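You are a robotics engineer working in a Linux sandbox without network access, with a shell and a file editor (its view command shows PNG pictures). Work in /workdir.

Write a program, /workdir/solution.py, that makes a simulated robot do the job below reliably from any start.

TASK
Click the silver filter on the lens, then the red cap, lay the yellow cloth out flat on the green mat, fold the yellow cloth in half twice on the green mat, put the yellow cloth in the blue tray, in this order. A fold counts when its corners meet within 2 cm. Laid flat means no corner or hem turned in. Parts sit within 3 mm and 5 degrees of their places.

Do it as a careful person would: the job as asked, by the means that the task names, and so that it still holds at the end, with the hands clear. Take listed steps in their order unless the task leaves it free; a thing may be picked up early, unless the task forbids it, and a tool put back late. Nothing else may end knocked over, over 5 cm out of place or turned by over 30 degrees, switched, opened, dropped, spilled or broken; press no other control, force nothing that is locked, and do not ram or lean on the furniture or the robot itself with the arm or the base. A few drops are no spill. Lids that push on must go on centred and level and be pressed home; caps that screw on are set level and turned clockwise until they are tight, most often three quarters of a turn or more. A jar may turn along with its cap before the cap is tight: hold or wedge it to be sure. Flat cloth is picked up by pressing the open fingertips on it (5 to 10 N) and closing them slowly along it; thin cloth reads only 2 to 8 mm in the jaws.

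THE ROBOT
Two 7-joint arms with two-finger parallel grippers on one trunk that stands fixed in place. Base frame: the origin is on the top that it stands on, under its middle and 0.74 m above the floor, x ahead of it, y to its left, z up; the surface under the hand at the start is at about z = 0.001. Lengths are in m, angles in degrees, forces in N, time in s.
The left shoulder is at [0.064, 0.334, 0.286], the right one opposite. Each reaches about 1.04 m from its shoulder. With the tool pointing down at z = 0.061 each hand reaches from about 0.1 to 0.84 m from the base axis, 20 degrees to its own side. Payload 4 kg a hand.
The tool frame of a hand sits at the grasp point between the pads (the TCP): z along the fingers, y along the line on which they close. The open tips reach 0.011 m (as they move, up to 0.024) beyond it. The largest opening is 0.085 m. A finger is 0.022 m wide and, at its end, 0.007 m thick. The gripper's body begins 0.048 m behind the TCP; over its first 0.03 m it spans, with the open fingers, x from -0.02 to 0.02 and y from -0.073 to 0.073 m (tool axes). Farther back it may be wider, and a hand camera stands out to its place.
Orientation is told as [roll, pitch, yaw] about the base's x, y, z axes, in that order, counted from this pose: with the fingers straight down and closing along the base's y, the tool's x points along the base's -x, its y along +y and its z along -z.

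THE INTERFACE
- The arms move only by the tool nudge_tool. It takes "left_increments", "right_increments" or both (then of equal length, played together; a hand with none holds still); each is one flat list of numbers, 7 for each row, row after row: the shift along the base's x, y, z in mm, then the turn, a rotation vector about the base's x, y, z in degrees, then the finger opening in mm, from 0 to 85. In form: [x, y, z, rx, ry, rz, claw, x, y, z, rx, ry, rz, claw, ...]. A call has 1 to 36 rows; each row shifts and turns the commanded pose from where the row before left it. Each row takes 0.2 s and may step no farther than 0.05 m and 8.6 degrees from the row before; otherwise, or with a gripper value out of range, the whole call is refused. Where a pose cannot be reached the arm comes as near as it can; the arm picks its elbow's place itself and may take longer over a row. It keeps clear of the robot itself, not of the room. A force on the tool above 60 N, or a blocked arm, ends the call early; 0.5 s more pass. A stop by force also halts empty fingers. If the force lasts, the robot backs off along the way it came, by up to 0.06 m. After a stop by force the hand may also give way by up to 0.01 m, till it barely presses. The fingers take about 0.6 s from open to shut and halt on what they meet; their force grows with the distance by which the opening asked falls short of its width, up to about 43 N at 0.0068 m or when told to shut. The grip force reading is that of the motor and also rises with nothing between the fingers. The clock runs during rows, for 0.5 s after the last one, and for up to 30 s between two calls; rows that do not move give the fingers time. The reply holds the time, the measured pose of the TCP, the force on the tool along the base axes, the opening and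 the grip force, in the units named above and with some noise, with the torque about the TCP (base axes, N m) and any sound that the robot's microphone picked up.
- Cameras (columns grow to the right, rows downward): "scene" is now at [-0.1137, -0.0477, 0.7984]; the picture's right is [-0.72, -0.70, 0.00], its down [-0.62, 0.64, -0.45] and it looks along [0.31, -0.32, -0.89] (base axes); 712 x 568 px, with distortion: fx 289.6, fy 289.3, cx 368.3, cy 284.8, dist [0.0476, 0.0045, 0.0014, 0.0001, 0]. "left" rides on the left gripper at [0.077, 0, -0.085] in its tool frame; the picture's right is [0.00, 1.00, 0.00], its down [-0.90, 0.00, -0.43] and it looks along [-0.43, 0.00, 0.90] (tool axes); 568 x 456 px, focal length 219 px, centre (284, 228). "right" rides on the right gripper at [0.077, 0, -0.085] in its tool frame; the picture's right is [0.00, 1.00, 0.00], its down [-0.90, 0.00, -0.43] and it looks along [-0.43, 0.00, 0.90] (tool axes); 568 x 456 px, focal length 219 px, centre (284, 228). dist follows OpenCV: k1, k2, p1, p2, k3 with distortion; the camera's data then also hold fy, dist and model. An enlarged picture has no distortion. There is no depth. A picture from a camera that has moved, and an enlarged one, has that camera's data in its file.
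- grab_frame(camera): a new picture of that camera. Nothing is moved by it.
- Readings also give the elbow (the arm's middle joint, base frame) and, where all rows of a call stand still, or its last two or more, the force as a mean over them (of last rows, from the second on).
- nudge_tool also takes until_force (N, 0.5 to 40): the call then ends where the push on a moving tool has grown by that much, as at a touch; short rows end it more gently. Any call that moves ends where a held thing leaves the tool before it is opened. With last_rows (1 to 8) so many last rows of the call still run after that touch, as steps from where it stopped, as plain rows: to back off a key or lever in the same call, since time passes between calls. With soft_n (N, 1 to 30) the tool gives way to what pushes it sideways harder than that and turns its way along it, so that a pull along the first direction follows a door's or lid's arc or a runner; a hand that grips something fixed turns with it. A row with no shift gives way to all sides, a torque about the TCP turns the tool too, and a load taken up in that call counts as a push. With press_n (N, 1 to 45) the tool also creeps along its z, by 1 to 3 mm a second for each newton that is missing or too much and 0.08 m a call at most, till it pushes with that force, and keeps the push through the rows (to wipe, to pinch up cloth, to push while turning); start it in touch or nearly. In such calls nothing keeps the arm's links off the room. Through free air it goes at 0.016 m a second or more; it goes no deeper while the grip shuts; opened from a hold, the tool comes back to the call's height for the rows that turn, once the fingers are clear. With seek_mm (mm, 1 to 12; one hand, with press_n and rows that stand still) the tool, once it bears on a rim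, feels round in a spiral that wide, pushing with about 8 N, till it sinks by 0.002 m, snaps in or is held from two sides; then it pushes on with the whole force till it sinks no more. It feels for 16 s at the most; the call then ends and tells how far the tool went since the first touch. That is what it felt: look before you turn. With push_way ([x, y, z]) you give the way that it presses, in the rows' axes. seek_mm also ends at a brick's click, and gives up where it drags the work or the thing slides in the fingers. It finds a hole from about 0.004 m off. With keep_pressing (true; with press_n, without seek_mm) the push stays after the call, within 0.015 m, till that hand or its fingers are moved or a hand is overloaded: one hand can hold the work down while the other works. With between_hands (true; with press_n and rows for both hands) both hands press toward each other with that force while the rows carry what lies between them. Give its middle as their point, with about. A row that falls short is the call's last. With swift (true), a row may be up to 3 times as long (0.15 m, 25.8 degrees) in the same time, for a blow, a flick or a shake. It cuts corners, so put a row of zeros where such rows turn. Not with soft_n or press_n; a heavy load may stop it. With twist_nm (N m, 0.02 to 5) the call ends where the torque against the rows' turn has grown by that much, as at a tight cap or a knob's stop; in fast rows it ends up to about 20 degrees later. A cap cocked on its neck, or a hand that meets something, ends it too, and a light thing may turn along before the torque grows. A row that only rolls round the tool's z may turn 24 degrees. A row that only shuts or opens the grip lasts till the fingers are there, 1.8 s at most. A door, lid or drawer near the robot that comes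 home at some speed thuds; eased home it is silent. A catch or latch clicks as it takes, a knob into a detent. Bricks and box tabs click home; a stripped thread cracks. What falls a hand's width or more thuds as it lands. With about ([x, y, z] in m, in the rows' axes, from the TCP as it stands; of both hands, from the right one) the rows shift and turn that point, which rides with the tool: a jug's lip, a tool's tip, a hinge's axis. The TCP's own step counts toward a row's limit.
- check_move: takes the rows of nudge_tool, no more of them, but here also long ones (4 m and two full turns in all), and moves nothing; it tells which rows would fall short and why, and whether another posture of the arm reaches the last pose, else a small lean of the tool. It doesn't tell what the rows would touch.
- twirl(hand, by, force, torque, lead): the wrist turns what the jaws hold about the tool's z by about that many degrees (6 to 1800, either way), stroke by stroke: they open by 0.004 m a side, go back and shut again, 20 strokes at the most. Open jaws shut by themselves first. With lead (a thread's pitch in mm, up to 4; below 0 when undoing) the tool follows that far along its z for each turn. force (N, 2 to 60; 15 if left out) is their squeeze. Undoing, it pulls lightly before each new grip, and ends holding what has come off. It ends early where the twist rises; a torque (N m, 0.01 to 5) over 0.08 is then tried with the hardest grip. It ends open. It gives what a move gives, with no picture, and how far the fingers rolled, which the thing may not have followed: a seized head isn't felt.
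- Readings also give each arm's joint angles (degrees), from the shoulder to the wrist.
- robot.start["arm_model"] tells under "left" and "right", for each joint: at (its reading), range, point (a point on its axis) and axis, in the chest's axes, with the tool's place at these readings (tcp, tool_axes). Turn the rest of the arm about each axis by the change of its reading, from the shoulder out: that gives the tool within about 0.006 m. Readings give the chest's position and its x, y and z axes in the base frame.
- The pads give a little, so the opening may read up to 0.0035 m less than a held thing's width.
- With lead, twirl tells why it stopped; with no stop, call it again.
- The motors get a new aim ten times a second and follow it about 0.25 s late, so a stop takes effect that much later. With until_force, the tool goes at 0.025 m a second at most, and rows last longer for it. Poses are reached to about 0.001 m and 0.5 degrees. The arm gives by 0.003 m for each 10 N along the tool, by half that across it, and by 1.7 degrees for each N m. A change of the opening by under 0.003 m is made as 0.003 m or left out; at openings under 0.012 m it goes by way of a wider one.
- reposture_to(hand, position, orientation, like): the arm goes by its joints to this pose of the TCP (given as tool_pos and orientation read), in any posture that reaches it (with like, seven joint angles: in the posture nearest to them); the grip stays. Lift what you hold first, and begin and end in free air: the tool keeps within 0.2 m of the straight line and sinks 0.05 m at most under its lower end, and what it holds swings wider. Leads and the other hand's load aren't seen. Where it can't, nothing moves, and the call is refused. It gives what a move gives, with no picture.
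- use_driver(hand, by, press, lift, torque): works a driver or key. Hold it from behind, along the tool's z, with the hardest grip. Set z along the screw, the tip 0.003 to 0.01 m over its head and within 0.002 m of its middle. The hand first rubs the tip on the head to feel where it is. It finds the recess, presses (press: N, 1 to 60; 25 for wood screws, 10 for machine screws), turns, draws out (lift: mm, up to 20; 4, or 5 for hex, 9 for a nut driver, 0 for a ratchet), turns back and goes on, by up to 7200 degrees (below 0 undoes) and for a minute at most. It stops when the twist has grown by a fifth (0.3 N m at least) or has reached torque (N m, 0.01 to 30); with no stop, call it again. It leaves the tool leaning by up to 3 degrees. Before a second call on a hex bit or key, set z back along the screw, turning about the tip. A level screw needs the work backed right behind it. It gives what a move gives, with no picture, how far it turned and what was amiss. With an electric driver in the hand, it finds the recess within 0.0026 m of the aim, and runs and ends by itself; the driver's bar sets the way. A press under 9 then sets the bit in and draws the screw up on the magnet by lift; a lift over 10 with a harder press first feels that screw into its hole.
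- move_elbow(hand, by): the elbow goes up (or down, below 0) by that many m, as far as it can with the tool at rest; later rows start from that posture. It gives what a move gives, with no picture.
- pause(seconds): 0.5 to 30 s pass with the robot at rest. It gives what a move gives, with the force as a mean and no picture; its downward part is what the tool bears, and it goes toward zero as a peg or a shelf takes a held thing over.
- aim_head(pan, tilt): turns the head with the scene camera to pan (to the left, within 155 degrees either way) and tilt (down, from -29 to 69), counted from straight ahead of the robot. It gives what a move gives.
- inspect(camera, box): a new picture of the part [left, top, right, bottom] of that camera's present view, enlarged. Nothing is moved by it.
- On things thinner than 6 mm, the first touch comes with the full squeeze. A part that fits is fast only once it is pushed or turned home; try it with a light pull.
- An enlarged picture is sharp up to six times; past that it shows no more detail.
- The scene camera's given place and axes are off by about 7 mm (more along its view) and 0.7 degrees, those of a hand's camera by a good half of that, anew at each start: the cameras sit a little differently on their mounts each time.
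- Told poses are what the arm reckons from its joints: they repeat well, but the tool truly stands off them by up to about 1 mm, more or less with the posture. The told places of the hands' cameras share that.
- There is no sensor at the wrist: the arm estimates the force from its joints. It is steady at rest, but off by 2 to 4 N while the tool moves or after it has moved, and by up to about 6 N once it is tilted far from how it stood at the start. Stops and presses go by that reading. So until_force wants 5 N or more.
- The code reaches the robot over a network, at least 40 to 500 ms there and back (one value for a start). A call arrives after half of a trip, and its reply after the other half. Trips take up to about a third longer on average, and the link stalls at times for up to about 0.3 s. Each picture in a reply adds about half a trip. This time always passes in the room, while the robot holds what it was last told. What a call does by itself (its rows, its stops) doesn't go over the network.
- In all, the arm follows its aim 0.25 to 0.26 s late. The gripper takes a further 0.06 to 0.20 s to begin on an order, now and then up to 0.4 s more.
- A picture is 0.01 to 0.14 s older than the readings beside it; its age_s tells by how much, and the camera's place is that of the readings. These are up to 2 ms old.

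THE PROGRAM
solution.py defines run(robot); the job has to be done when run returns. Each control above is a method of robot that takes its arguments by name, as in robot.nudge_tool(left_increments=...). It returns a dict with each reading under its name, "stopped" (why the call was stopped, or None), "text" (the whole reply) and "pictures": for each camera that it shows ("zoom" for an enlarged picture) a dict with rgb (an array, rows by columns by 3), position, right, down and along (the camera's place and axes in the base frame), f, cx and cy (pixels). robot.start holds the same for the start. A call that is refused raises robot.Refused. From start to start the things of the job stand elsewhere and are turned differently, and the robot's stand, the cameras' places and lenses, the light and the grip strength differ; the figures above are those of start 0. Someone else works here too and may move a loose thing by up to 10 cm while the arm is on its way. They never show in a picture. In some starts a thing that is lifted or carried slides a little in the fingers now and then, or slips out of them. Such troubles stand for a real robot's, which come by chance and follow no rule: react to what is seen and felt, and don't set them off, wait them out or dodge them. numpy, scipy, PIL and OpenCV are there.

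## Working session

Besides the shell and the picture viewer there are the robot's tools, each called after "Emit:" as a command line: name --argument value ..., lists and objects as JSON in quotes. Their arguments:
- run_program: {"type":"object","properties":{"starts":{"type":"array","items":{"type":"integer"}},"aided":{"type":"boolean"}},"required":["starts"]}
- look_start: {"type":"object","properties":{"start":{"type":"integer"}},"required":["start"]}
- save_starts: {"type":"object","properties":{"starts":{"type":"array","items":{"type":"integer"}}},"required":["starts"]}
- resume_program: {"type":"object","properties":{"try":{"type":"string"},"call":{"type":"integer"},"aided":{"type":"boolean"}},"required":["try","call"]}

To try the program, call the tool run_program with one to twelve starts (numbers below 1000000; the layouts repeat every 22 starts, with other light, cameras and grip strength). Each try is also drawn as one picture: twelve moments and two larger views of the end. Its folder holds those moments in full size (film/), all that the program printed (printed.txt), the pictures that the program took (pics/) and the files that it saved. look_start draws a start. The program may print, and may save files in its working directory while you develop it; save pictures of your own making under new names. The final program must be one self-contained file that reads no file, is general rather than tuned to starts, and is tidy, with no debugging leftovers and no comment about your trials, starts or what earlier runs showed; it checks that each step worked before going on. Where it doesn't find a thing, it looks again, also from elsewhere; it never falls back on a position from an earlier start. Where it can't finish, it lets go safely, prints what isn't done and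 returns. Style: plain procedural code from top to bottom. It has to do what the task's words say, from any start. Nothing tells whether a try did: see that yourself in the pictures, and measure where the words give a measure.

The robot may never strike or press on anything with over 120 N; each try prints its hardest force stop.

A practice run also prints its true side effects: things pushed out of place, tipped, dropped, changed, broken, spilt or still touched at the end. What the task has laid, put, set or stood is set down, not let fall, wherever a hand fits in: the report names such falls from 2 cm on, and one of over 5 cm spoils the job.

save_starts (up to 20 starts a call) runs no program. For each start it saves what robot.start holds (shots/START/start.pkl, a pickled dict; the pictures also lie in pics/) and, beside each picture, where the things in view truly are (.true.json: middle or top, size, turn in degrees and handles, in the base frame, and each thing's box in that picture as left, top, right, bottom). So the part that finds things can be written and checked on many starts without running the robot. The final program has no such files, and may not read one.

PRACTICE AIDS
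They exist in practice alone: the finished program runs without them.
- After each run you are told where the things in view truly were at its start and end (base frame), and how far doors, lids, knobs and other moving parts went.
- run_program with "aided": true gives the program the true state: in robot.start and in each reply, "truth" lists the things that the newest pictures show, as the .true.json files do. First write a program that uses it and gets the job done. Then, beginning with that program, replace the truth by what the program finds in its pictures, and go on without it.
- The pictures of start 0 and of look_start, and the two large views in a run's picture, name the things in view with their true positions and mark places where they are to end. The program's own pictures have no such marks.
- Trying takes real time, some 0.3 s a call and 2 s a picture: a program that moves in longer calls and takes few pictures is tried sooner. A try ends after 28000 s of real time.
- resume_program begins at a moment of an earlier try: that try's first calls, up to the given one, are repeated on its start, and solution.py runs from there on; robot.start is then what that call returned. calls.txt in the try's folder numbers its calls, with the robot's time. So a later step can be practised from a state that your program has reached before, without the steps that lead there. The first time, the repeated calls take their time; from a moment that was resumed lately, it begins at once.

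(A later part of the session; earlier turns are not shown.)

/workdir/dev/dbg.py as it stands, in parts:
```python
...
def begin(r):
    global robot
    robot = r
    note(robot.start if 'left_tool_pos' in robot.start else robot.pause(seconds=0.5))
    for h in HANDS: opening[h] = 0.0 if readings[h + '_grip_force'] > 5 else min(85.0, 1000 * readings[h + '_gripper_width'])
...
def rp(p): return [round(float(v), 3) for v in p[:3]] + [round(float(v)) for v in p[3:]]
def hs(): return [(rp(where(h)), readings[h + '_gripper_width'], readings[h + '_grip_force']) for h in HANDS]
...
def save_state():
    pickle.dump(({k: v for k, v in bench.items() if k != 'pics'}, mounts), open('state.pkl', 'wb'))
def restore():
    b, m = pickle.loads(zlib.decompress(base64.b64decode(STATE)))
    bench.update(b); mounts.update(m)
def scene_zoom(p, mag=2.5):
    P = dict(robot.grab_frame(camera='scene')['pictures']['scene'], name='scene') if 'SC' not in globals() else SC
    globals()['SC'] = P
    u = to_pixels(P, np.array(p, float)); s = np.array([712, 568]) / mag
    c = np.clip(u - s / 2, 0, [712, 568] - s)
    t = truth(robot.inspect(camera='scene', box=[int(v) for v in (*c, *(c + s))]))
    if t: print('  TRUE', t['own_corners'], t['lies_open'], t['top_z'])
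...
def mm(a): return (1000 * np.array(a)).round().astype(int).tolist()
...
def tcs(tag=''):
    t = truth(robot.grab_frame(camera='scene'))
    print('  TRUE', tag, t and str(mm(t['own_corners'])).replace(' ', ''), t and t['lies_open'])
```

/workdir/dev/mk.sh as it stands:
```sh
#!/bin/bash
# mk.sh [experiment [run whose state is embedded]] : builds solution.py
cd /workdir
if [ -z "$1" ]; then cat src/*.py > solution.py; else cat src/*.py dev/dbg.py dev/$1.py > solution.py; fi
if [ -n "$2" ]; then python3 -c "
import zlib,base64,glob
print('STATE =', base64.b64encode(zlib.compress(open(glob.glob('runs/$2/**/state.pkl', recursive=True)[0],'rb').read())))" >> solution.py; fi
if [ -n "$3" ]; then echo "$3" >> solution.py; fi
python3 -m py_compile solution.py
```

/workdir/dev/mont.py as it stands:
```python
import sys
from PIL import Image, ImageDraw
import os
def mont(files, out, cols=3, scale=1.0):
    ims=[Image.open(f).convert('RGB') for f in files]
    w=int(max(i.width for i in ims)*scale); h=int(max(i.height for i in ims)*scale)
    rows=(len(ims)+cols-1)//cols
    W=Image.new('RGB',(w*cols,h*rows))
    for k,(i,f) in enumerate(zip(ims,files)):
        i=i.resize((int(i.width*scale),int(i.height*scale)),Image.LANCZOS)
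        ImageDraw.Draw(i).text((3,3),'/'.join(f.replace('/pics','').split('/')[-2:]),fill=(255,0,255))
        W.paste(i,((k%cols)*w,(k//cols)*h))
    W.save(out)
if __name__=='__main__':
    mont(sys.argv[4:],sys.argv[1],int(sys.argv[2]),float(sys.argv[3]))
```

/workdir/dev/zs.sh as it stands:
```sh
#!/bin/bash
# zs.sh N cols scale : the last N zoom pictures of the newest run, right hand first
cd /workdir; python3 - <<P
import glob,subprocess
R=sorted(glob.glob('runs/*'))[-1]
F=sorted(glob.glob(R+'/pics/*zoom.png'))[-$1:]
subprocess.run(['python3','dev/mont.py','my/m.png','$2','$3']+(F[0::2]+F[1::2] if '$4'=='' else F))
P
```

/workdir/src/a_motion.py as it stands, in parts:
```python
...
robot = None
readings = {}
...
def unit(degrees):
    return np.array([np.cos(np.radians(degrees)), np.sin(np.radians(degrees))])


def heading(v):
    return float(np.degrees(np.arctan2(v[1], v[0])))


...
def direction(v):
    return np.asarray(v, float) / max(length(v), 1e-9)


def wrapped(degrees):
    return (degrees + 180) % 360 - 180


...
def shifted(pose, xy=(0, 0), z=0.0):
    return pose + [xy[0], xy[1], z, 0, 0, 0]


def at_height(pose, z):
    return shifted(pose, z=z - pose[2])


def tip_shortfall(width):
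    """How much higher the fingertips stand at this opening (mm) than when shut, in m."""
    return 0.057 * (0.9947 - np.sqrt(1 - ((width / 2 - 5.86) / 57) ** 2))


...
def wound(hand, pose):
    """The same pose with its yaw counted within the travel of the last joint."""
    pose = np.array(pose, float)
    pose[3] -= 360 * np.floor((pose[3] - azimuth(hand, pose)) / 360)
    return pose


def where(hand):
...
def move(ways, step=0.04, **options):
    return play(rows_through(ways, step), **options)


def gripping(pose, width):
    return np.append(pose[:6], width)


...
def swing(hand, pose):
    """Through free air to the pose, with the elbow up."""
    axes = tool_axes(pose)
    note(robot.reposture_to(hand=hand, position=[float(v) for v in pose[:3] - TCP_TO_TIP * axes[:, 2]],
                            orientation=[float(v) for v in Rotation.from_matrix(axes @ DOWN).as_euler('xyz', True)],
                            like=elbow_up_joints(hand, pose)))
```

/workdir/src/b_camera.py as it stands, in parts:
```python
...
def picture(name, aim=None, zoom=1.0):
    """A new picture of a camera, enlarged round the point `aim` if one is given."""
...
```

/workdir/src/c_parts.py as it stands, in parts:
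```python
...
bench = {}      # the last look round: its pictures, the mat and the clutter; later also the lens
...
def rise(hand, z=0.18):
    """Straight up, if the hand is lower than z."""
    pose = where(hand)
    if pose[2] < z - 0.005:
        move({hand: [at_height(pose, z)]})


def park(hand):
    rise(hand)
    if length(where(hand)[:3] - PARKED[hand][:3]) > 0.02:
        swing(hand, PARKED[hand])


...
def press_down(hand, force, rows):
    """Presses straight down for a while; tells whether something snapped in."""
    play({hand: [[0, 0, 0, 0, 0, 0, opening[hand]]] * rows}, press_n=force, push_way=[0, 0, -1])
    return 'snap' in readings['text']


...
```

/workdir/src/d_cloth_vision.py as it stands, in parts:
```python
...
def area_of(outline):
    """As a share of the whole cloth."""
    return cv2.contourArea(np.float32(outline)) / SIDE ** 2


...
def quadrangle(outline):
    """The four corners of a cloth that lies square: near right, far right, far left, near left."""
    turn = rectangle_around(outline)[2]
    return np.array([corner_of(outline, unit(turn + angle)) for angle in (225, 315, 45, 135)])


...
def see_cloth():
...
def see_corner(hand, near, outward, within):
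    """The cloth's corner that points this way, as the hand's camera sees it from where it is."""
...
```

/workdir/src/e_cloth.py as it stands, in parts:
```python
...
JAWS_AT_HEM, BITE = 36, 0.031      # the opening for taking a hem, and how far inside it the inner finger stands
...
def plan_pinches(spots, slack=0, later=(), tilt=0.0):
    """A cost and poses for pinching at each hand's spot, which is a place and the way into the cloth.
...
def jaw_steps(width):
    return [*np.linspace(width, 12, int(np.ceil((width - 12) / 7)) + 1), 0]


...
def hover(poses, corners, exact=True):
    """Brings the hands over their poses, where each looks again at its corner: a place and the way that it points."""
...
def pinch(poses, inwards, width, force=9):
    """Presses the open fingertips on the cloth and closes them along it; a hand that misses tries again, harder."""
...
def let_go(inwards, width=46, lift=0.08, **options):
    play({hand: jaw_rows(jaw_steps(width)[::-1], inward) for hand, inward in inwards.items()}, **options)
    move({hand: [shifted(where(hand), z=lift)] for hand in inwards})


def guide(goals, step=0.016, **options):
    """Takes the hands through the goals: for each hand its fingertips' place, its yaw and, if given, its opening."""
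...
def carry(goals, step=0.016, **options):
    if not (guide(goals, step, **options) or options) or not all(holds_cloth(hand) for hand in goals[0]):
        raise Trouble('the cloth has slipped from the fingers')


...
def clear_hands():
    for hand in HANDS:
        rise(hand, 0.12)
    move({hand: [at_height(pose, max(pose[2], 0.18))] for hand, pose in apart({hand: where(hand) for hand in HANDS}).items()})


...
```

Emit:
resume_program --try "runs/055_start18" --call 108 --aided true

```text
start 18: the program ran to its end; ended at 438 s after 54 calls; force stops 0; side effects: none; picture: runs/061_start18/film.png
truly, at the start (base frame, m): zoom lens middle [0.27, 0.001, 0.033], turned -32.0 degrees; silver filter middle [0.131, 0.046, 0.011], turned -63.0 degrees; red cap middle [0.123, -0.033, 0.007], turned 92.0 degrees; yellow cloth middle [0.273, -0.311, 0.012], its own corners [[0.165, -0.428, 0.015], [0.347, -0.512, 0.003], [0.32, -0.197, 0.003], [0.274, -0.104, 0.01]], 43% lying open; green mat top [0.228, -0.33, 0.002], turned 90.0 degrees; lens tray top [0.137, -0.74, 0.004], turned -87.0 degrees; white stock carton middle [0.558, -0.5, 0.038], turned -84.0 degrees; white stock carton middle [0.57, -0.578, 0.038], turned -93.0 degrees; white stock carton middle [0.563, -0.14, 0.03], turned -86.0 degrees; white stock carton middle [0.558, -0.656, 0.038], turned -88.0 degrees; dusting brush middle [0.548, -0.381, 0.004], turned -65.0 degrees; dust blower middle [0.568, -0.27, 0.063], turned 90.0 degrees; white stock carton middle [0.57, -0.734, 0.038], turned -99.0 degrees
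truly, at the end (base frame, m): zoom lens middle [0.27, 0.001, 0.033], turned -32.0 degrees; silver filter middle [0.131, 0.046, 0.011], turned -63.0 degrees; red cap middle [0.123, -0.033, 0.007], turned 92.0 degrees; yellow cloth middle [0.371, -0.332, 0.005], its own corners [[0.283, -0.508, 0.006], [0.295, -0.508, 0.02], [0.296, -0.158, 0.02], [0.29, -0.16, 0.003]], 50% lying open; green mat top [0.228, -0.33, 0.002], turned 90.0 degrees; lens tray top [0.137, -0.74, 0.004], turned -87.0 degrees; wiring chart middle [0.517, 0.415, 0.133], turned -90.0 degrees; white stock carton middle [0.558, -0.5, 0.038], turned -84.0 degrees; blue patch plug middle [0.138, 0.195, 0.008], turned -25.0 degrees; dusting brush middle [0.548, -0.381, 0.004], turned -65.0 degrees; dust blower middle [0.568, -0.27, 0.063], turned 90.0 degrees; green patch plug middle [0.103, 0.22, 0.008], turned -25.0 degrees; white stock carton middle [0.57, -0.578, 0.038], turned -93.0 degrees; yellow patch plug middle [0.068, 0.175, 0.008], turned -25.0 degrees
  TRUE start [[115,-508,6],[457,-504,3],[459,-157,4],[123,-158,3]] 0.98
held [[457, -509], [461, -157]] spots [[453, -449], [456, -217]]
[([0.435, -0.449, 0.003, 270, 0, 0], 0.0027, 5.8), ([0.439, -0.217, 0.003, 270, 0, 0], 0.0035, 7.5)]
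  TRUE pinched [[115,-508,6],[461,-497,3],[456,-164,14],[123,-157,3]] 0.94
  TRUE up [[283,-508,7],[484,-496,231],[465,-156,231],[291,-160,3]] 0.51
ends [[281, -512], [291, -160]]
  TRUE mid [[283,-508,6],[483,-501,130],[467,-158,134],[291,-160,3]] 0.56
[([0.315, -0.452, 0.012, 271, 0, 0], 0.0027, 5.7), ([0.321, -0.221, 0.01, 270, 0, 0], 0.0027, 5.7)]
  TRUE landed [[283,-508,7],[331,-506,13],[322,-160,20],[291,-160,3]] 0.49
  TRUE (0.004, 0.01, 12) [[283,-508,7],[319,-508,19],[319,-160,24],[291,-160,3]] 0.49
  TRUE (0.012, 0.01, 24) [[283,-508,6],[298,-508,20],[303,-160,25],[290,-160,3]] 0.5
  TRUE (0.03, 0.01, 24) [[283,-508,6],[296,-508,20],[297,-159,22],[290,-160,3]] 0.5
  TRUE (0.042, 0.009, 24) [[283,-508,7],[290,-507,18],[294,-159,18],[290,-160,3]] 0.5
  TRUE (0.042, 0.05, 24) [[283,-508,6],[295,-508,20],[296,-158,20],[290,-160,3]] 0.5
0.5218591426585207 [[283, -508], [457, -510], [461, -148], [292, -158]]
```

```bash
cd /workdir; dev/zs.sh 12 6 0.42
```

```text
(no output)
```

View /workdir/my/m.png

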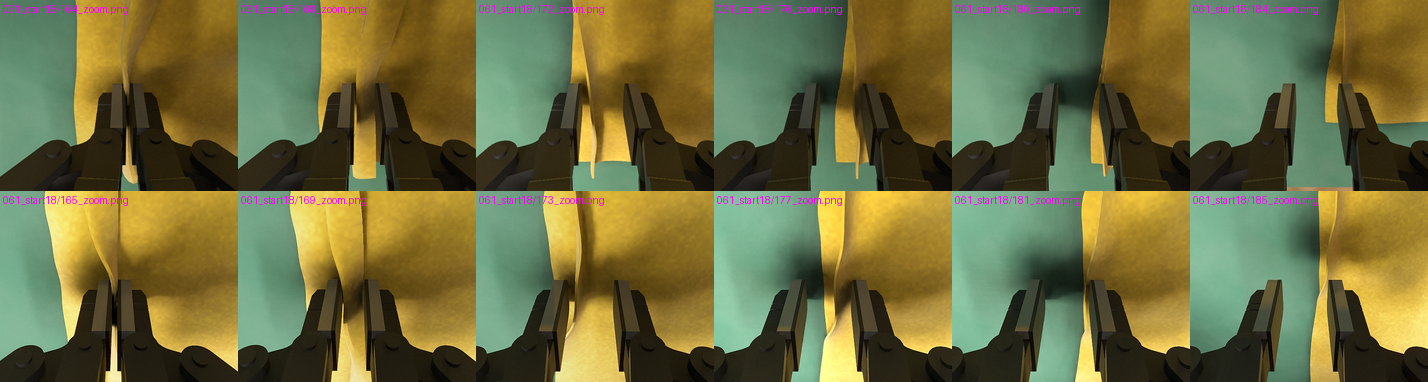

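```bash
cd /workdir && tail -2 runs/061_start18/calls.txt && cat > dev/q11.py <<'E'
def run(r):
    begin(r); restore(); tcs('start')
    h = 'right'
    for (x, y), force, wait in TESTS:
        pose = wound(h, [x + 0.025, y, 0.012, 270, 0, 0])
        rise(h); swing(h, at_height(pose, 0.15))
        move({h: [gripping(at_height(pose, 0.05), 0), gripping(pose, 0)]})
        move({h: [shifted(pose, (-0.027, 0))]}, 0.008); tcs('swept')
        press_down(h, force, 10); print(hs()[0]); tcs('pressed')
        if wait: robot.pause(seconds=wait)
        move({h: [shifted(where(h), z=0.05)]}); tcs('lifted'); robot.pause(seconds=5); tcs('later')
        scene_zoom([x, y, 0.01], 6)
E
dev/mk.sh q11 061_start18 "TESTS=[((0.295,-0.496),15,20),((0.296,-0.170),15,0)]"
```

```text
161 436.9 s reposture_to
162 437.3 s grab_frame
```

Emit:
resume_program --try "runs/061_start18" --call 162 --aided true

```text
start 18: the program ran to its end; ended at 510 s after 26 calls; force stops 0; side effects: none; picture: runs/062_start18/film.png
truly, at the start (base frame, m): zoom lens middle [0.27, 0.001, 0.033], turned -32.0 degrees; silver filter middle [0.131, 0.046, 0.011], turned -63.0 degrees; red cap middle [0.123, -0.033, 0.007], turned 92.0 degrees; yellow cloth middle [0.273, -0.311, 0.012], its own corners [[0.165, -0.428, 0.015], [0.347, -0.512, 0.003], [0.32, -0.197, 0.003], [0.274, -0.104, 0.01]], 43% lying open; green mat top [0.228, -0.33, 0.002], turned 90.0 degrees; lens tray top [0.137, -0.74, 0.004], turned -87.0 degrees; white stock carton middle [0.558, -0.5, 0.038], turned -84.0 degrees; white stock carton middle [0.57, -0.578, 0.038], turned -93.0 degrees; white stock carton middle [0.563, -0.14, 0.03], turned -86.0 degrees; white stock carton middle [0.558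, -0.656, 0.038], turned -88.0 degrees; dusting brush middle [0.548, -0.381, 0.004], turned -65.0 degrees; dust blower middle [0.568, -0.27, 0.063], turned 90.0 degrees; white stock carton middle [0.57, -0.734, 0.038], turned -99.0 degrees
truly, at the end (base frame, m): zoom lens middle [0.27, 0.001, 0.033], turned -32.0 degrees; silver filter middle [0.131, 0.046, 0.011], turned -63.0 degrees; red cap middle [0.123, -0.033, 0.007], turned 92.0 degrees; yellow cloth middle [0.371, -0.332, 0.005], its own corners [[0.283, -0.508, 0.006], [0.29, -0.508, 0.017], [0.29, -0.157, 0.013], [0.287, -0.16, 0.003]], 50% lying open; green mat top [0.228, -0.33, 0.002], turned 90.0 degrees; lens tray top [0.137, -0.74, 0.004], turned -87.0 degrees; white stock carton middle [0.563, -0.14, 0.03], turned -86.0 degrees; dust blower middle [0.568, -0.27, 0.063], turned 90.0 degrees; dusting brush middle [0.548, -0.381, 0.004], turned -65.0 degrees; wiring chart middle [0.517, 0.415, 0.133], turned -90.0 degrees; blue patch plug middle [0.138, 0.195, 0.008], turned -25.0 degrees; yellow patch plug middle [0.068, 0.175, 0.008], turned -25.0 degrees; green patch plug middle [0.103, 0.22, 0.008], turned -25.0 degrees; white stock carton middle [0.558, -0.5, 0.038], turned -84.0 degrees
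  TRUE start [[283,-508,6],[295,-508,20],[296,-158,20],[290,-160,3]] 0.5
  TRUE swept [[283,-508,7],[286,-507,16],[296,-158,20],[290,-160,3]] 0.5
([0.294, -0.496, 0.004, 270, 1, 0], 0.0, 19.4)
  TRUE pressed [[283,-509,3],[285,-507,6],[296,-158,20],[290,-160,3]] 0.5
  TRUE lifted [[283,-508,6],[290,-508,17],[296,-158,20],[290,-160,3]] 0.5
  TRUE later [[283,-508,6],[290,-508,17],[296,-158,20],[290,-160,3]] 0.5
  TRUE [[0.283, -0.508, 0.006], [0.29, -0.508, 0.017], [0.296, -0.158, 0.02], [0.29, -0.16, 0.003]] 0.5 0.021
  TRUE swept [[283,-508,6],[290,-508,17],[288,-158,11],[288,-160,3]] 0.5
([0.294, -0.17, 0.004, 270, 0, 0], 0.0, 19.3)
  TRUE pressed [[283,-508,6],[290,-508,17],[287,-158,3],[287,-160,2]] 0.5
  TRUE lifted [[283,-508,6],[290,-508,17],[290,-157,13],[287,-160,3]] 0.5
  TRUE later [[283,-508,6],[290,-508,17],[290,-157,13],[287,-160,3]] 0.5
  TRUE [[0.283, -0.508, 0.006], [0.29, -0.508, 0.017], [0.29, -0.157, 0.013], [0.287, -0.16, 0.003]] 0.5 0.019
```

```bash
cd /workdir && tail -2 runs/062_start18/calls.txt && cat > dev/q12.py <<'E'
def fold(outline, times):
    corners = quadrangle(outline)
    order = (3, 2, 0, 1) if bench['tray'][1] < bench['lane'] else (1, 0, 2, 3)
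    held, ends = (corners[list(pair)] for pair in (order[:2], order[2:]))
    way = direction(ends.sum(0) - held.sum(0)); along = direction(held[1] - held[0])
    h = 'right'
    p = held[0] + SIDEOFF * along
    near = outline[(np.abs((outline - p) @ along) < 0.011)]
    p = p + ((near - p) @ way).min() * way
    spots = {h: (p + (BITE - JAWS_AT_HEM / 2000) * way, way)}
    offset = (spots[h][0] - held.mean(0)) @ along
    cost, poses = plan_pinches(spots, 0, [{h: [*(spots[h][0] + 0.16 * way), 0.012, 0]}], tilt=3)
    print(cost, 'held', mm(held), 'spots', mm([s[0] for s in spots.values()]), rp(poses[h]))
    poses = hover(poses, {h: (held[0], -way - along)}, False)
    pinch(poses, {h: way}, JAWS_AT_HEM, 10)
    print(hs()[0]); tcs('pinched')
    def targets(expected, within):
        return np.array([see_corner(h, e, way + s * along, within) for e, s in zip(expected, (-1, 1))])
    middle, yaw = where(h)[:2], where(h)[3]
    def go(xy, z, *w): return {h: [*xy, z, yaw, *w]}
    carry([go(middle - 0.025 * way, 0.24)], 0.02); tcs('up'); scene_zoom([*middle, 0.12], 3)
    ends = targets(held + 0.18 * way, 0.06)
    carry([go(ends.mean(0) + offset * along - 0.175 * way, 0.13)], 0.02)
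    ends = targets(ends, 0.04)
    print('ends', mm(ends)); tcs('mid')
    yaw += wrapped(heading(ends[1] - ends[0]) - heading(along)) * TURN
    landing, low = ends.mean(0) + offset * along - M * way, 0.016
    carry([go(landing - 0.1 * way, 0.112), go(landing, low)])
    print(hs()[0]); tcs('landed')
    picture(h, where(h)[:3], 1.5)
    for ahead, z, width in SWEEP:
        guide([go(landing + ahead * way, z, width)], 0.009)
        tcs(str((ahead, z, width)))
        picture(h, where(h)[:3], 1.5)
    clear_hands(); park(h); scene_zoom([*landing, 0.01], 4)
def run(r):
    begin(r); restore()
    O = see_cloth(); tcs('start')
    fold(O, 2)
    O = see_cloth(); Q = quadrangle(O); print(area_of(O), mm(Q)); save_state()
E
dev/mk.sh q12 061_start18 "JAWS_AT_HEM=42; TURN=0; SIDEOFF=0.075; M=0.028; SWEEP=[(0.012,0.014,24),(0.042,0.012,24),(0.042,0.05,24)]"
```

```text
187 509.5 s grab_frame
188 510.1 s inspect
```

Emit:
resume_program --try "runs/062_start18" --call 188 --aided true

```text
start 18: the program crashed; ended at 549 s after 18 calls; force stops 0; side effects: lens cloth is still touched; picture: runs/063_start18/film.png
truly, at the start (base frame, m): zoom lens middle [0.27, 0.001, 0.033], turned -32.0 degrees; silver filter middle [0.131, 0.046, 0.011], turned -63.0 degrees; red cap middle [0.123, -0.033, 0.007], turned 92.0 degrees; yellow cloth middle [0.273, -0.311, 0.012], its own corners [[0.165, -0.428, 0.015], [0.347, -0.512, 0.003], [0.32, -0.197, 0.003], [0.274, -0.104, 0.01]], 43% lying open; green mat top [0.228, -0.33, 0.002], turned 90.0 degrees; lens tray top [0.137, -0.74, 0.004], turned -87.0 degrees; white stock carton middle [0.558, -0.5, 0.038], turned -84.0 degrees; white stock carton middle [0.57, -0.578, 0.038], turned -93.0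 degrees; white stock carton middle [0.563, -0.14, 0.03], turned -86.0 degrees; white stock carton middle [0.558, -0.656, 0.038], turned -88.0 degrees; dusting brush middle [0.548, -0.381, 0.004], turned -65.0 degrees; dust blower middle [0.568, -0.27, 0.063], turned 90.0 degrees; white stock carton middle [0.57, -0.734, 0.038], turned -99.0 degrees
truly, at the end (base frame, m): zoom lens middle [0.27, 0.001, 0.033], turned -32.0 degrees; silver filter middle [0.131, 0.046, 0.011], turned -63.0 degrees; red cap middle [0.123, -0.033, 0.007], turned 92.0 degrees; yellow cloth middle [0.366, -0.243, 0.072], its own corners [[0.304, -0.429, 0.007], [0.292, -0.323, 0.017], [0.303, -0.16, 0.247], [0.329, -0.079, 0.014]], 27% lying open; green mat top [0.228, -0.33, 0.002], turned 90.0 degrees; lens tray top [0.137, -0.74, 0.004], turned -87.0 degrees; white stock carton middle [0.563, -0.14, 0.03], turned -86.0 degrees; dust blower middle [0.568, -0.27, 0.063], turned 90.0 degrees; wiring chart middle [0.517, 0.415, 0.133], turned -90.0 degrees; dusting brush middle [0.548, -0.381, 0.004], turned -65.0 degrees; blue patch plug middle [0.138, 0.195, 0.008], turned -25.0 degrees; green patch plug middle [0.103, 0.22, 0.008], turned -25.0 degrees; yellow patch plug middle [0.068, 0.175, 0.008], turned -25.0 degrees
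  TRUE start [[283,-508,6],[290,-508,17],[290,-157,13],[287,-160,3]] 0.5
0.0225 held [[288, -158], [461, -149]] spots [[363, -163]] [0.363, -0.163, 0.002, 179, 0, -3]
([0.365, -0.181, 0.004, 179, 0, -2], 0.0032, 3.9)
  TRUE pinched [[283,-508,6],[290,-508,17],[330,-177,47],[309,-158,3]] 0.48
  TRUE up [[304,-429,7],[292,-323,17],[304,-162,247],[328,-79,14]] 0.27
  TRUE [[0.304, -0.429, 0.007], [0.292, -0.323, 0.017], [0.303, -0.16, 0.247], [0.329, -0.079, 0.014]] 0.27 0.252
  TROUBLE 547 the cloth is not where it should be [([0.362, -0.158, 0.236, 179, 0, -1], 0.0032, 3.7), ([0.33, 0.28, 0.33, 90, 0, 0], 0.0235, 0.1)]
Traceback (most recent call last):
  File "solution.py", line 1337, in run
    fold(O, 2)
    ~~~~^^^^^^
  File "solution.py", line 1320, in fold
    ends = targets(held + 0.18 * way, 0.06)
  File "solution.py", line 1316, in targets
    return np.array([see_corner(h, e, way + s * along, within) for e, s in zip(expected, (-1, 1))])
                     ~~~~~~~~~~^^^^^^^^^^^^^^^^^^^^^^^^^^^^^^^
  File "solution.py", line 772, in see_corner
    raise Trouble('the cloth is not where it should be')
<run_path>.Trouble: the cloth is not where it should be
```

```bash
cd /workdir; dev/zs.sh 10 5 0.5 x
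```

```text
(no output)
```

View /workdir/my/m.png

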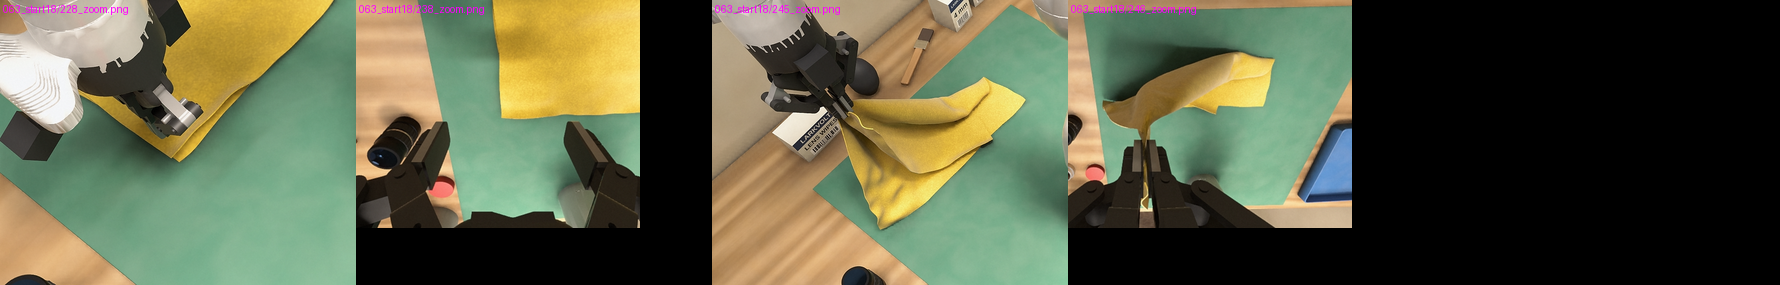

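```bash
cd /workdir && cat > dev/q13.py <<'E'
def grasp(h, edge, inward, bite, gap, t, force, lean):
    w0 = bite + gap
    yaw = heading(inward) + 90
    yaw = yaw if unit(yaw)[0] + unit(yaw)[1] * 0.1 < 0 else yaw + 180
    def at(w, z=0.0):
        tilt = np.degrees(np.arcsin(t / (max(w, 12) + 7)))
        return gripping(wound(h, [*(edge + (bite - w / 2) / 1000 * inward), 0.006 + z - tip_shortfall(w), yaw, *(tilt * inward + lean * np.array([-1, 0]))]), w)
    rise(h); swing(h, at(w0, 0.15)[:6])
    move({h: [at(w0, z) for z in (0.03, 0.012, 0.006, 0)]})
    move({h: [at(w0)] * 4 + [at(w) for w in jaw_steps(w0)[1:]] + [at(0)]}, press_n=force, push_way=[0, 0, -1])
    w1 = readings[h + '_gripper_width']; z1 = where(h)[2]
    move({h: [shifted(where(h), z=0.03)]}, 0.012)
    print('grasp', mm(edge), bite, t, force, '->', w1, readings[h + '_gripper_width'], round(z1, 4)); tcs()
    picture(h, where(h)[:3], 2.5)
    move({h: [at_height(where(h), 0.008)]}, 0.012); let_go({h: inward})
def run(r):
    begin(r); restore()
    O = see_cloth(); h = 'right'
    for x, y in PRESS:
        pose = wound(h, [x, y, 0.008, 270, 0, 0]); rise(h); swing(h, at_height(pose, 0.15))
        move({h: [gripping(at_height(pose, 0.04), 0), gripping(pose, 0)]})
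        for f in (5, 12):
            press_down(h, f, 8); print('press', x, y, f, where(h)[2].round(5), readings[h + '_force'])
    for (x, y), way, bite, t, force in TESTS:
        inward = unit(way); p = np.array([x, y])
        near = O[np.abs((O - p) @ unit(way + 90)) < 0.011]
        grasp(h, p + ((near - p) @ inward).min() * inward, inward, bite, 8, t, force, 0)
E
dev/mk.sh q13 061_start18 "PRESS=[(0.38,-0.55),(0.38,-0.45),(0.38,-0.12),(0.38,-0.21)]; TESTS=[((0.32,-0.16),-90,31,2.5,10),((0.32,-0.5),90,31,3.2,10),((0.40,-0.16),-90,45,2.5,10),((0.40,-0.5),90,31,2.0,16)]"
```

```text
(no output)
```

Emit:
resume_program --try "runs/062_start18" --call 188 --aided true

```text
start 18: the program ran to its end; ended at 664 s after 65 calls; force stops 0; side effects: none; picture: runs/064_start18/film.png
truly, at the start (base frame, m): zoom lens middle [0.27, 0.001, 0.033], turned -32.0 degrees; silver filter middle [0.131, 0.046, 0.011], turned -63.0 degrees; red cap middle [0.123, -0.033, 0.007], turned 92.0 degrees; yellow cloth middle [0.273, -0.311, 0.012], its own corners [[0.165, -0.428, 0.015], [0.347, -0.512, 0.003], [0.32, -0.197, 0.003], [0.274, -0.104, 0.01]], 43% lying open; green mat top [0.228, -0.33, 0.002], turned 90.0 degrees; lens tray top [0.137, -0.74, 0.004], turned -87.0 degrees; white stock carton middle [0.558, -0.5, 0.038], turned -84.0 degrees; white stock carton middle [0.57, -0.578, 0.038], turned -93.0 degrees; white stock carton middle [0.563, -0.14, 0.03], turned -86.0 degrees; white stock carton middle [0.558, -0.656, 0.038], turned -88.0 degrees; dusting brush middle [0.548, -0.381, 0.004], turned -65.0 degrees; dust blower middle [0.568, -0.27, 0.063], turned 90.0 degrees; white stock carton middle [0.57, -0.734, 0.038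], turned -99.0 degrees
truly, at the end (base frame, m): zoom lens middle [0.27, 0.001, 0.033], turned -32.0 degrees; silver filter middle [0.131, 0.046, 0.011], turned -63.0 degrees; red cap middle [0.123, -0.033, 0.007], turned 92.0 degrees; yellow cloth middle [0.368, -0.331, 0.006], its own corners [[0.285, -0.508, 0.005], [0.309, -0.511, 0.018], [0.29, -0.16, 0.013], [0.284, -0.158, 0.003]], 48% lying open; green mat top [0.228, -0.33, 0.002], turned 90.0 degrees; lens tray top [0.137, -0.74, 0.004], turned -87.0 degrees; white stock carton middle [0.558, -0.5, 0.038], turned -84.0 degrees; white stock carton middle [0.57, -0.578, 0.038], turned -93.0 degrees; dusting brush middle [0.548, -0.381, 0.004], turned -65.0 degrees; white stock carton middle [0.558, -0.656, 0.038], turned -88.0 degrees; dust blower middle [0.568, -0.27, 0.063], turned 90.0 degrees; white stock carton middle [0.57, -0.734, 0.038], turned -99.0 degrees; wiring chart middle [0.517, 0.415, 0.133], turned -90.0 degrees; blue tray middle [0.137, -0.74, 0.014], turned -87.0 degrees; blue patch plug middle [0.138, 0.195, 0.008], turned -25.0 degrees; white stock carton middle [0.563, -0.14, 0.03], turned -86.0 degrees
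press 0.38 -0.55 5 0.0017 [-1.4, 1.3, 6.6]
press 0.38 -0.55 12 0.0017 [-2.4, 1.9, 11.3]
press 0.38 -0.45 5 0.0034 [-0.6, 1.9, 6.0]
press 0.38 -0.45 12 0.0033 [-2.0, 2.3, 13.6]
press 0.38 -0.12 5 0.0024 [-0.5, 2.2, 2.8]
press 0.38 -0.12 12 0.0017 [-2.6, 0.3, 11.7]
press 0.38 -0.21 5 0.0036 [-1.4, 0.4, 6.1]
press 0.38 -0.21 12 0.0035 [-2.4, -0.1, 11.6]
grasp [320, -153] 31 2.5 10 -> 0.0065 0.0035 0.0033
  TRUE  [[283,-508,6],[290,-508,17],[295,-182,41],[295,-173,31]] 0.49
grasp [320, -511] 31 3.2 10 -> 0.0049 0.0019 0.0032
  TRUE  [[282,-497,5],[299,-490,38],[287,-164,15],[282,-161,3]] 0.49
grasp [400, -150] 45 2.5 10 -> 0.0067 0.0051 0.0033
  TRUE  [[283,-504,5],[294,-504,16],[302,-155,22],[293,-156,3]] 0.47
grasp [400, -508] 31 2.0 16 -> 0.0089 0.0027 0.0035
  TRUE  [[286,-508,5],[312,-510,19],[290,-160,13],[284,-158,3]] 0.48
```

```bash
cd /workdir; dev/zs.sh 4 4 0.65 x
```

```text
(no output)
```

View /workdir/my/m.png

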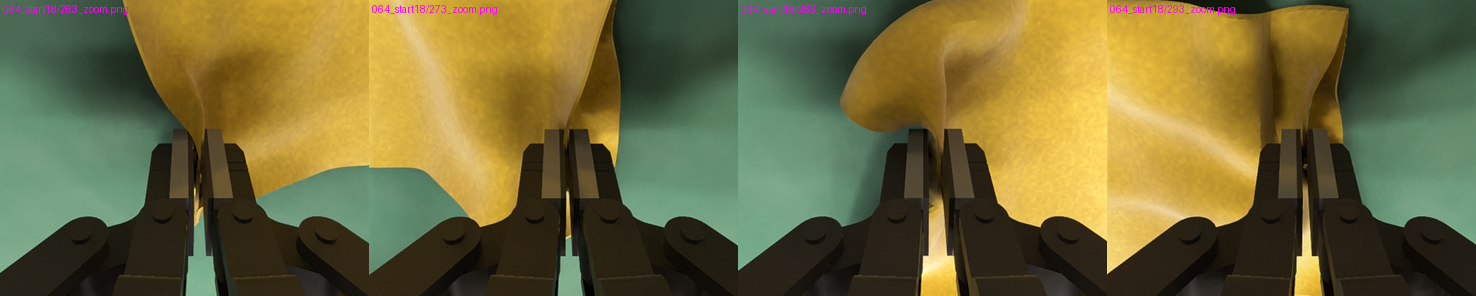

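```bash
cd /workdir && cat > dev/q12.py <<'E'
def grasp(h, pose, inward, bite, gap, drag, t, force):
    def at(w, z=0.0, back=0.0, t=t):
        tilt = np.degrees(np.arcsin(t / (max(w, 12) + 7)))
        return gripping(pose + [*((bite - back - w / 2) / 1000 * inward), 0.004 + z - tip_shortfall(w), 0, *(tilt * inward)], w)
    w0 = bite + gap
    move({h: [at(w0, z, drag, 0) for z in (0.03, 0.012, 0.006, 0)]})
    move({h: [at(w0, 0, drag, 0)] * 5 + [at(w0, 0, b, 0) for b in np.linspace(drag, 0, 4)] + [at(w) for w in jaw_steps(w0)] + [at(0)]}, press_n=force, push_way=[0, 0, -1])
def fold(outline, times):
    corners = quadrangle(outline)
    order = (3, 2, 0, 1) if END == 'left' else (0, 1, 3, 2)
    held, ends = (corners[list(pair)] for pair in (order[:2], order[2:]))
    way = direction(ends.sum(0) - held.sum(0)); along = direction(held[1] - held[0])
    h = 'right'
    p = held[0] + SIDEOFF * along
    near = outline[(np.abs((outline - p) @ along) < 0.011)]
    p = p + ((near - p) @ way).min() * way
    spots = {h: (p, way)}
    offset = (spots[h][0] - held.mean(0)) @ along
    cost, poses = plan_pinches(spots, 0, [{h: [*(spots[h][0] + 0.16 * way), 0.012, 0]}])
    print(cost, 'held', mm(held), 'spots', mm([s[0] for s in spots.values()]), rp(poses[h]))
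    poses = hover(poses, {h: (held[0], -way - along)}, False)
    grasp(h, poses[h], way, *GRASP)
    print(hs()[0]); tcs('pinched'); picture(h, where(h)[:3], 2.5)
    def targets(expected, within):
        return np.array([see_corner(h, e, way + s * along, within) for e, s in zip(expected, (-1, 1))])
    middle, yaw = where(h)[:2], where(h)[3]
    def go(xy, z, *w): return {h: [*xy, z, yaw, *w]}
    carry([go(middle - 0.025 * way, 0.24)], 0.02); tcs('up'); print(hs()[0]); scene_zoom([*middle, 0.12], 3)
    ends = targets(held + 0.18 * way, 0.06)
    carry([go(ends.mean(0) + offset * along - 0.175 * way, 0.13)], 0.02)
    ends = targets(ends, 0.04)
    print('ends', mm(ends)); tcs('mid')
    yaw += wrapped(heading(ends[1] - ends[0]) - heading(along)) * TURN
    landing, low = ends.mean(0) + offset * along - M * way, 0.014
    carry([go(landing - 0.1 * way, 0.112), go(landing, low)])
    print(hs()[0]); tcs('landed')
    picture(h, where(h)[:3], 1.5)
    for ahead, z, width in SWEEP:
        guide([go(landing + ahead * way, z, width)], 0.009)
        tcs(str((ahead, z, width)))
        picture(h, where(h)[:3], 1.5)
    clear_hands(); park(h); scene_zoom([*landing, 0.01], 4)
def run(r):
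    begin(r); restore()
    O = see_cloth(); tcs('start')
    try: fold(O, 2)
    except _T: return
    O = see_cloth(); Q = quadrangle(O); print(area_of(O), mm(Q)); save_state()
E
dev/mk.sh q12 061_start18 "END='left'; GRASP=(34,5,10,1.5,10); TURN=0; SIDEOFF=0.065; M=0.028; SWEEP=[(0.012,0.012,24),(0.042,0.011,24),(0.042,0.05,24)]"
```

```text
(no output)
```

Emit:
resume_program --try "runs/062_start18" --call 188 --aided true

```text
start 18: the program ran to its end; ended at 551 s after 19 calls; force stops 0; side effects: lens cloth is still touched; picture: runs/065_start18/film.png
truly, at the start (base frame, m): zoom lens middle [0.27, 0.001, 0.033], turned -32.0 degrees; silver filter middle [0.131, 0.046, 0.011], turned -63.0 degrees; red cap middle [0.123, -0.033, 0.007], turned 92.0 degrees; yellow cloth middle [0.273, -0.311, 0.012], its own corners [[0.165, -0.428, 0.015], [0.347, -0.512, 0.003], [0.32, -0.197, 0.003], [0.274, -0.104, 0.01]], 43% lying open; green mat top [0.228, -0.33, 0.002], turned 90.0 degrees; lens tray top [0.137, -0.74, 0.004], turned -87.0 degrees; white stock carton middle [0.558, -0.5, 0.038], turned -84.0 degrees; white stock carton middle [0.57, -0.578, 0.038], turned -93.0 degrees; white stock carton middle [0.563, -0.14, 0.03], turned -86.0 degrees; white stock carton middle [0.558, -0.656, 0.038], turned -88.0 degrees; dusting brush middle [0.548, -0.381, 0.004], turned -65.0 degrees; dust blower middle [0.568, -0.27, 0.063], turned 90.0 degrees; white stock carton middle [0.57, -0.734, 0.038], turned -99.0 degrees
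truly, at the end (base frame, m): zoom lens middle [0.27, 0.001, 0.033], turned -32.0 degrees; silver filter middle [0.131, 0.046, 0.011], turned -63.0 degrees; red cap middle [0.123, -0.033, 0.007], turned 92.0 degrees; yellow cloth middle [0.366, -0.25, 0.071], its own corners [[0.325, -0.442, 0.005], [0.3, -0.361, 0.017], [0.297, -0.147, 0.224], [0.297, -0.093, 0.004]], 35% lying open; green mat top [0.228, -0.33, 0.002], turned 90.0 degrees; lens tray top [0.137, -0.74, 0.004], turned -87.0 degrees; white stock carton middle [0.563, -0.14, 0.03], turned -86.0 degrees; dust blower middle [0.568, -0.27, 0.063], turned 90.0 degrees; wiring chart middle [0.517, 0.415, 0.133], turned -90.0 degrees; dusting brush middle [0.548, -0.381, 0.004], turned -65.0 degrees; blue patch plug middle [0.138, 0.195, 0.008], turned -25.0 degrees; green patch plug middle [0.103, 0.22, 0.008], turned -25.0 degrees; yellow patch plug middle [0.068, 0.175, 0.008], turned -25.0 degrees
  TRUE start [[283,-508,6],[290,-508,17],[290,-157,13],[287,-160,3]] 0.5
0.0 held [[289, -157], [461, -148]] spots [[354, -153]] [0.354, -0.153, 0.002, 179, 0, 0]
([0.355, -0.183, 0.005, 179, 0, -4], 0.0073, 20.6)
  TRUE pinched [[283,-508,6],[290,-508,17],[297,-170,11],[293,-169,3]] 0.49
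  TRUE up [[325,-442,5],[300,-361,17],[297,-147,224],[297,-93,4]] 0.35
([0.353, -0.162, 0.236, 180, 0, 0], 0.0024, 9.0)
  TRUE [[0.325, -0.442, 0.005], [0.3, -0.361, 0.017], [0.297, -0.147, 0.224], [0.297, -0.093, 0.004]] 0.35 0.243
  TROUBLE 549 the cloth is not where it should be [([0.353, -0.162, 0.236, 180, 0, 0], 0.0024, 9.0), ([0.33, 0.28, 0.33, 90, 0, 0], 0.0235, 0.0)]
```

```bash
cd /workdir; dev/zs.sh 12 4 0.55 x
```

```text
(no output)
```

View /workdir/my/m.png

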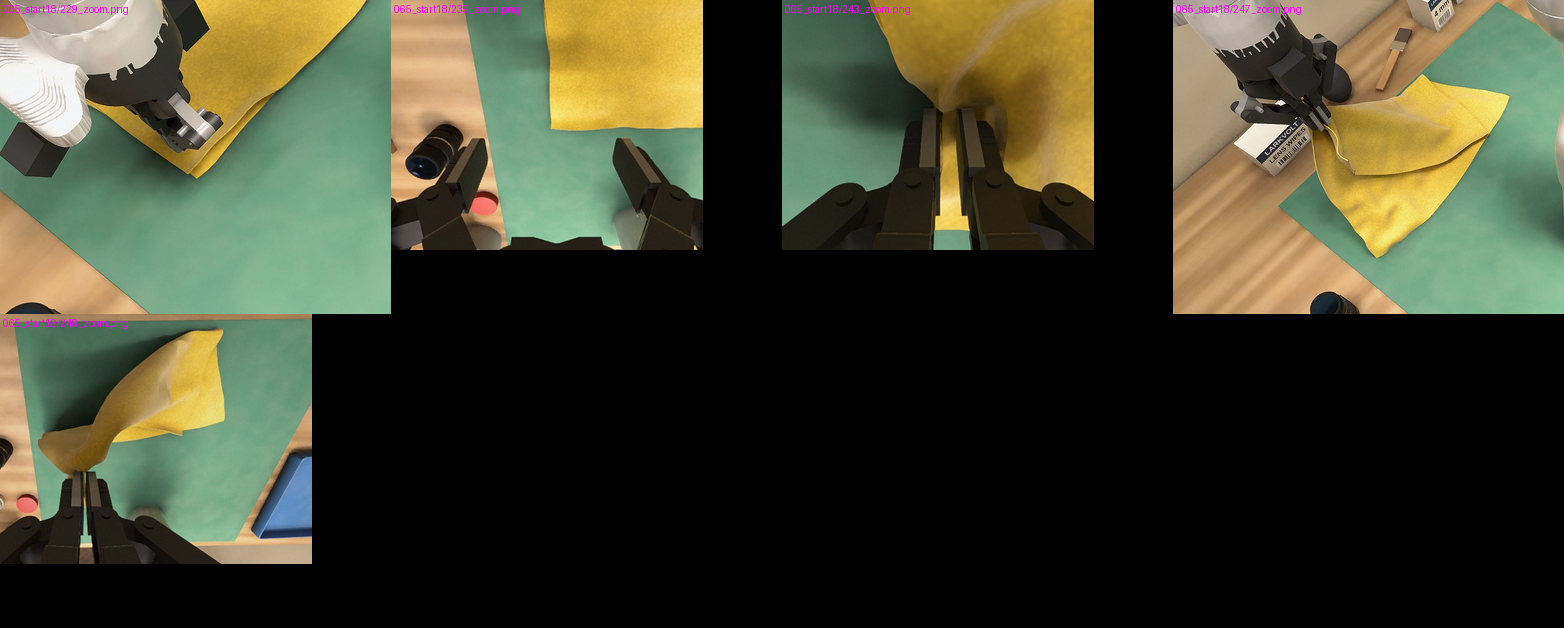

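```bash
cd /workdir && cat > dev/q13.py <<'E'
def grasp(h, edge, inward, bite, gap, drag, t, force, lean):
    w0 = bite + gap
    yaw = heading(inward) + 90
    yaw = yaw if unit(yaw)[0] > 0 else yaw + 180
    def at(w, z=0.0, back=0.0, t=t):
        tilt = np.degrees(np.arcsin(t / (max(w, 12) + 7)))
        return gripping(wound(h, [*(edge + (bite - back - w / 2) / 1000 * inward), 0.006 + z - tip_shortfall(w), yaw, *(tilt * inward + lean * np.array([-1, 0]))]), w)
    rise(h); swing(h, at(w0, 0.15)[:6])
    move({h: [at(w0, z, drag, 0) for z in (0.03, 0.012, 0.006, 0)]})
    P = dict(press_n=force, push_way=[0, 0, -1])
    move({h: [at(w0, 0, drag, 0)] * 5}, **P)
    def shot(tag):
        picture(h, where(h)[:3] + [0, 0, 0.008], 6); print(tag, readings[h + '_gripper_width'], where(h)[2].round(4), end=' | ')
    z0 = where(h)[2] - at(w0)[2]
    if drag: move({h: [at(w0, z0, b, 0) for b in np.linspace(drag, 0, 4)]}, **P)
    shot('down')
    for w in jaw_steps(w0)[1:]:
        move({h: [at(w, z0)]}, **P); shot(round(w))
    for dz in (0.003, 0.025):
        move({h: [shifted(where(h), z=dz)]}, 0.012); shot('up')
    tcs()
    move({h: [at_height(where(h), 0.008)]}, 0.012); let_go({h: inward})
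def run(r):
    begin(r); restore()
    O = see_cloth(); h = 'right'
    for (x, y), way, *more in TESTS:
        inward = unit(way); p = np.array([x, y])
        near = O[np.abs((O - p) @ unit(way + 90)) < 0.011]
        grasp(h, p + ((near - p) @ inward).min() * inward, inward, *more, 0)
E
dev/mk.sh q13 061_start18 "TESTS=[((0.306,-0.16),-90,34,6,0,1.8,10),((0.306,-0.5),90,34,6,10,1.5,10)]"
```

```text
(no output)
```

Emit:
resume_program --try "runs/062_start18" --call 188 --aided true

```text
start 18: the program ran to its end; ended at 613 s after 52 calls; force stops 0; side effects: none; picture: runs/066_start18/film.png
truly, at the start (base frame, m): zoom lens middle [0.27, 0.001, 0.033], turned -32.0 degrees; silver filter middle [0.131, 0.046, 0.011], turned -63.0 degrees; red cap middle [0.123, -0.033, 0.007], turned 92.0 degrees; yellow cloth middle [0.273, -0.311, 0.012], its own corners [[0.165, -0.428, 0.015], [0.347, -0.512, 0.003], [0.32, -0.197, 0.003], [0.274, -0.104, 0.01]], 43% lying open; green mat top [0.228, -0.33, 0.002], turned 90.0 degrees; lens tray top [0.137, -0.74, 0.004], turned -87.0 degrees; white stock carton middle [0.558, -0.5, 0.038], turned -84.0 degrees; white stock carton middle [0.57, -0.578, 0.038], turned -93.0 degrees; white stock carton middle [0.563, -0.14, 0.03], turned -86.0 degrees; white stock carton middle [0.558, -0.656, 0.038], turned -88.0 degrees; dusting brush middle [0.548, -0.381, 0.004], turned -65.0 degrees; dust blower middle [0.568, -0.27, 0.063], turned 90.0 degrees; white stock carton middle [0.57, -0.734, 0.038], turned -99.0 degrees
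truly, at the end (base frame, m): zoom lens middle [0.27, 0.001, 0.033], turned -32.0 degrees; silver filter middle [0.131, 0.046, 0.011], turned -63.0 degrees; red cap middle [0.123, -0.033, 0.007], turned 92.0 degrees; yellow cloth middle [0.367, -0.332, 0.006], its own corners [[0.285, -0.491, 0.018], [0.289, -0.495, 0.019], [0.285, -0.163, 0.007], [0.282, -0.17, 0.003]], 49% lying open; green mat top [0.228, -0.33, 0.002], turned 90.0 degrees; lens tray top [0.137, -0.74, 0.004], turned -87.0 degrees; white stock carton middle [0.558, -0.5, 0.038], turned -84.0 degrees; white stock carton middle [0.57, -0.578, 0.038], turned -93.0 degrees; dusting brush middle [0.548, -0.381, 0.004], turned -65.0 degrees; white stock carton middle [0.558, -0.656, 0.038], turned -88.0 degrees; blue tray middle [0.137, -0.74, 0.014], turned -87.0 degrees; wiring chart middle [0.517, 0.415, 0.133], turned -90.0 degrees; dust blower middle [0.568, -0.27, 0.063], turned 90.0 degrees; white stock carton middle [0.57, -0.734, 0.038], turned -99.0 degrees; blue patch plug middle [0.138, 0.195, 0.008], turned -25.0 degrees; green patch plug middle [0.103, 0.22, 0.008], turned -25.0 degrees
down 0.0408 0.0023 | 33 0.0332 0.0025 | 26 0.0243 0.0032 | 19 0.0189 0.0035 | 12 0.0116 0.0036 | 0 0.0043 0.004 | up 0.0035 0.0043 | up 0.0035 0.028 |   TRUE  [[283,-508,6],[290,-508,17],[287,-188,30],[292,-181,25]] 0.49
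down 0.0424 0.0002 | 33 0.0343 0.0016 | 26 0.024 0.0033 | 19 0.0189 0.0033 | 12 0.0124 0.0038 | 0 0.0049 0.0037 | up 0.0043 0.004 | up 0.0032 0.0282 |   TRUE  [[285,-478,41],[294,-478,46],[285,-163,7],[282,-170,3]] 0.48
```

```bash
cd /workdir; dev/zs.sh 16 4 0.62 x
```

```text
(no output)
```

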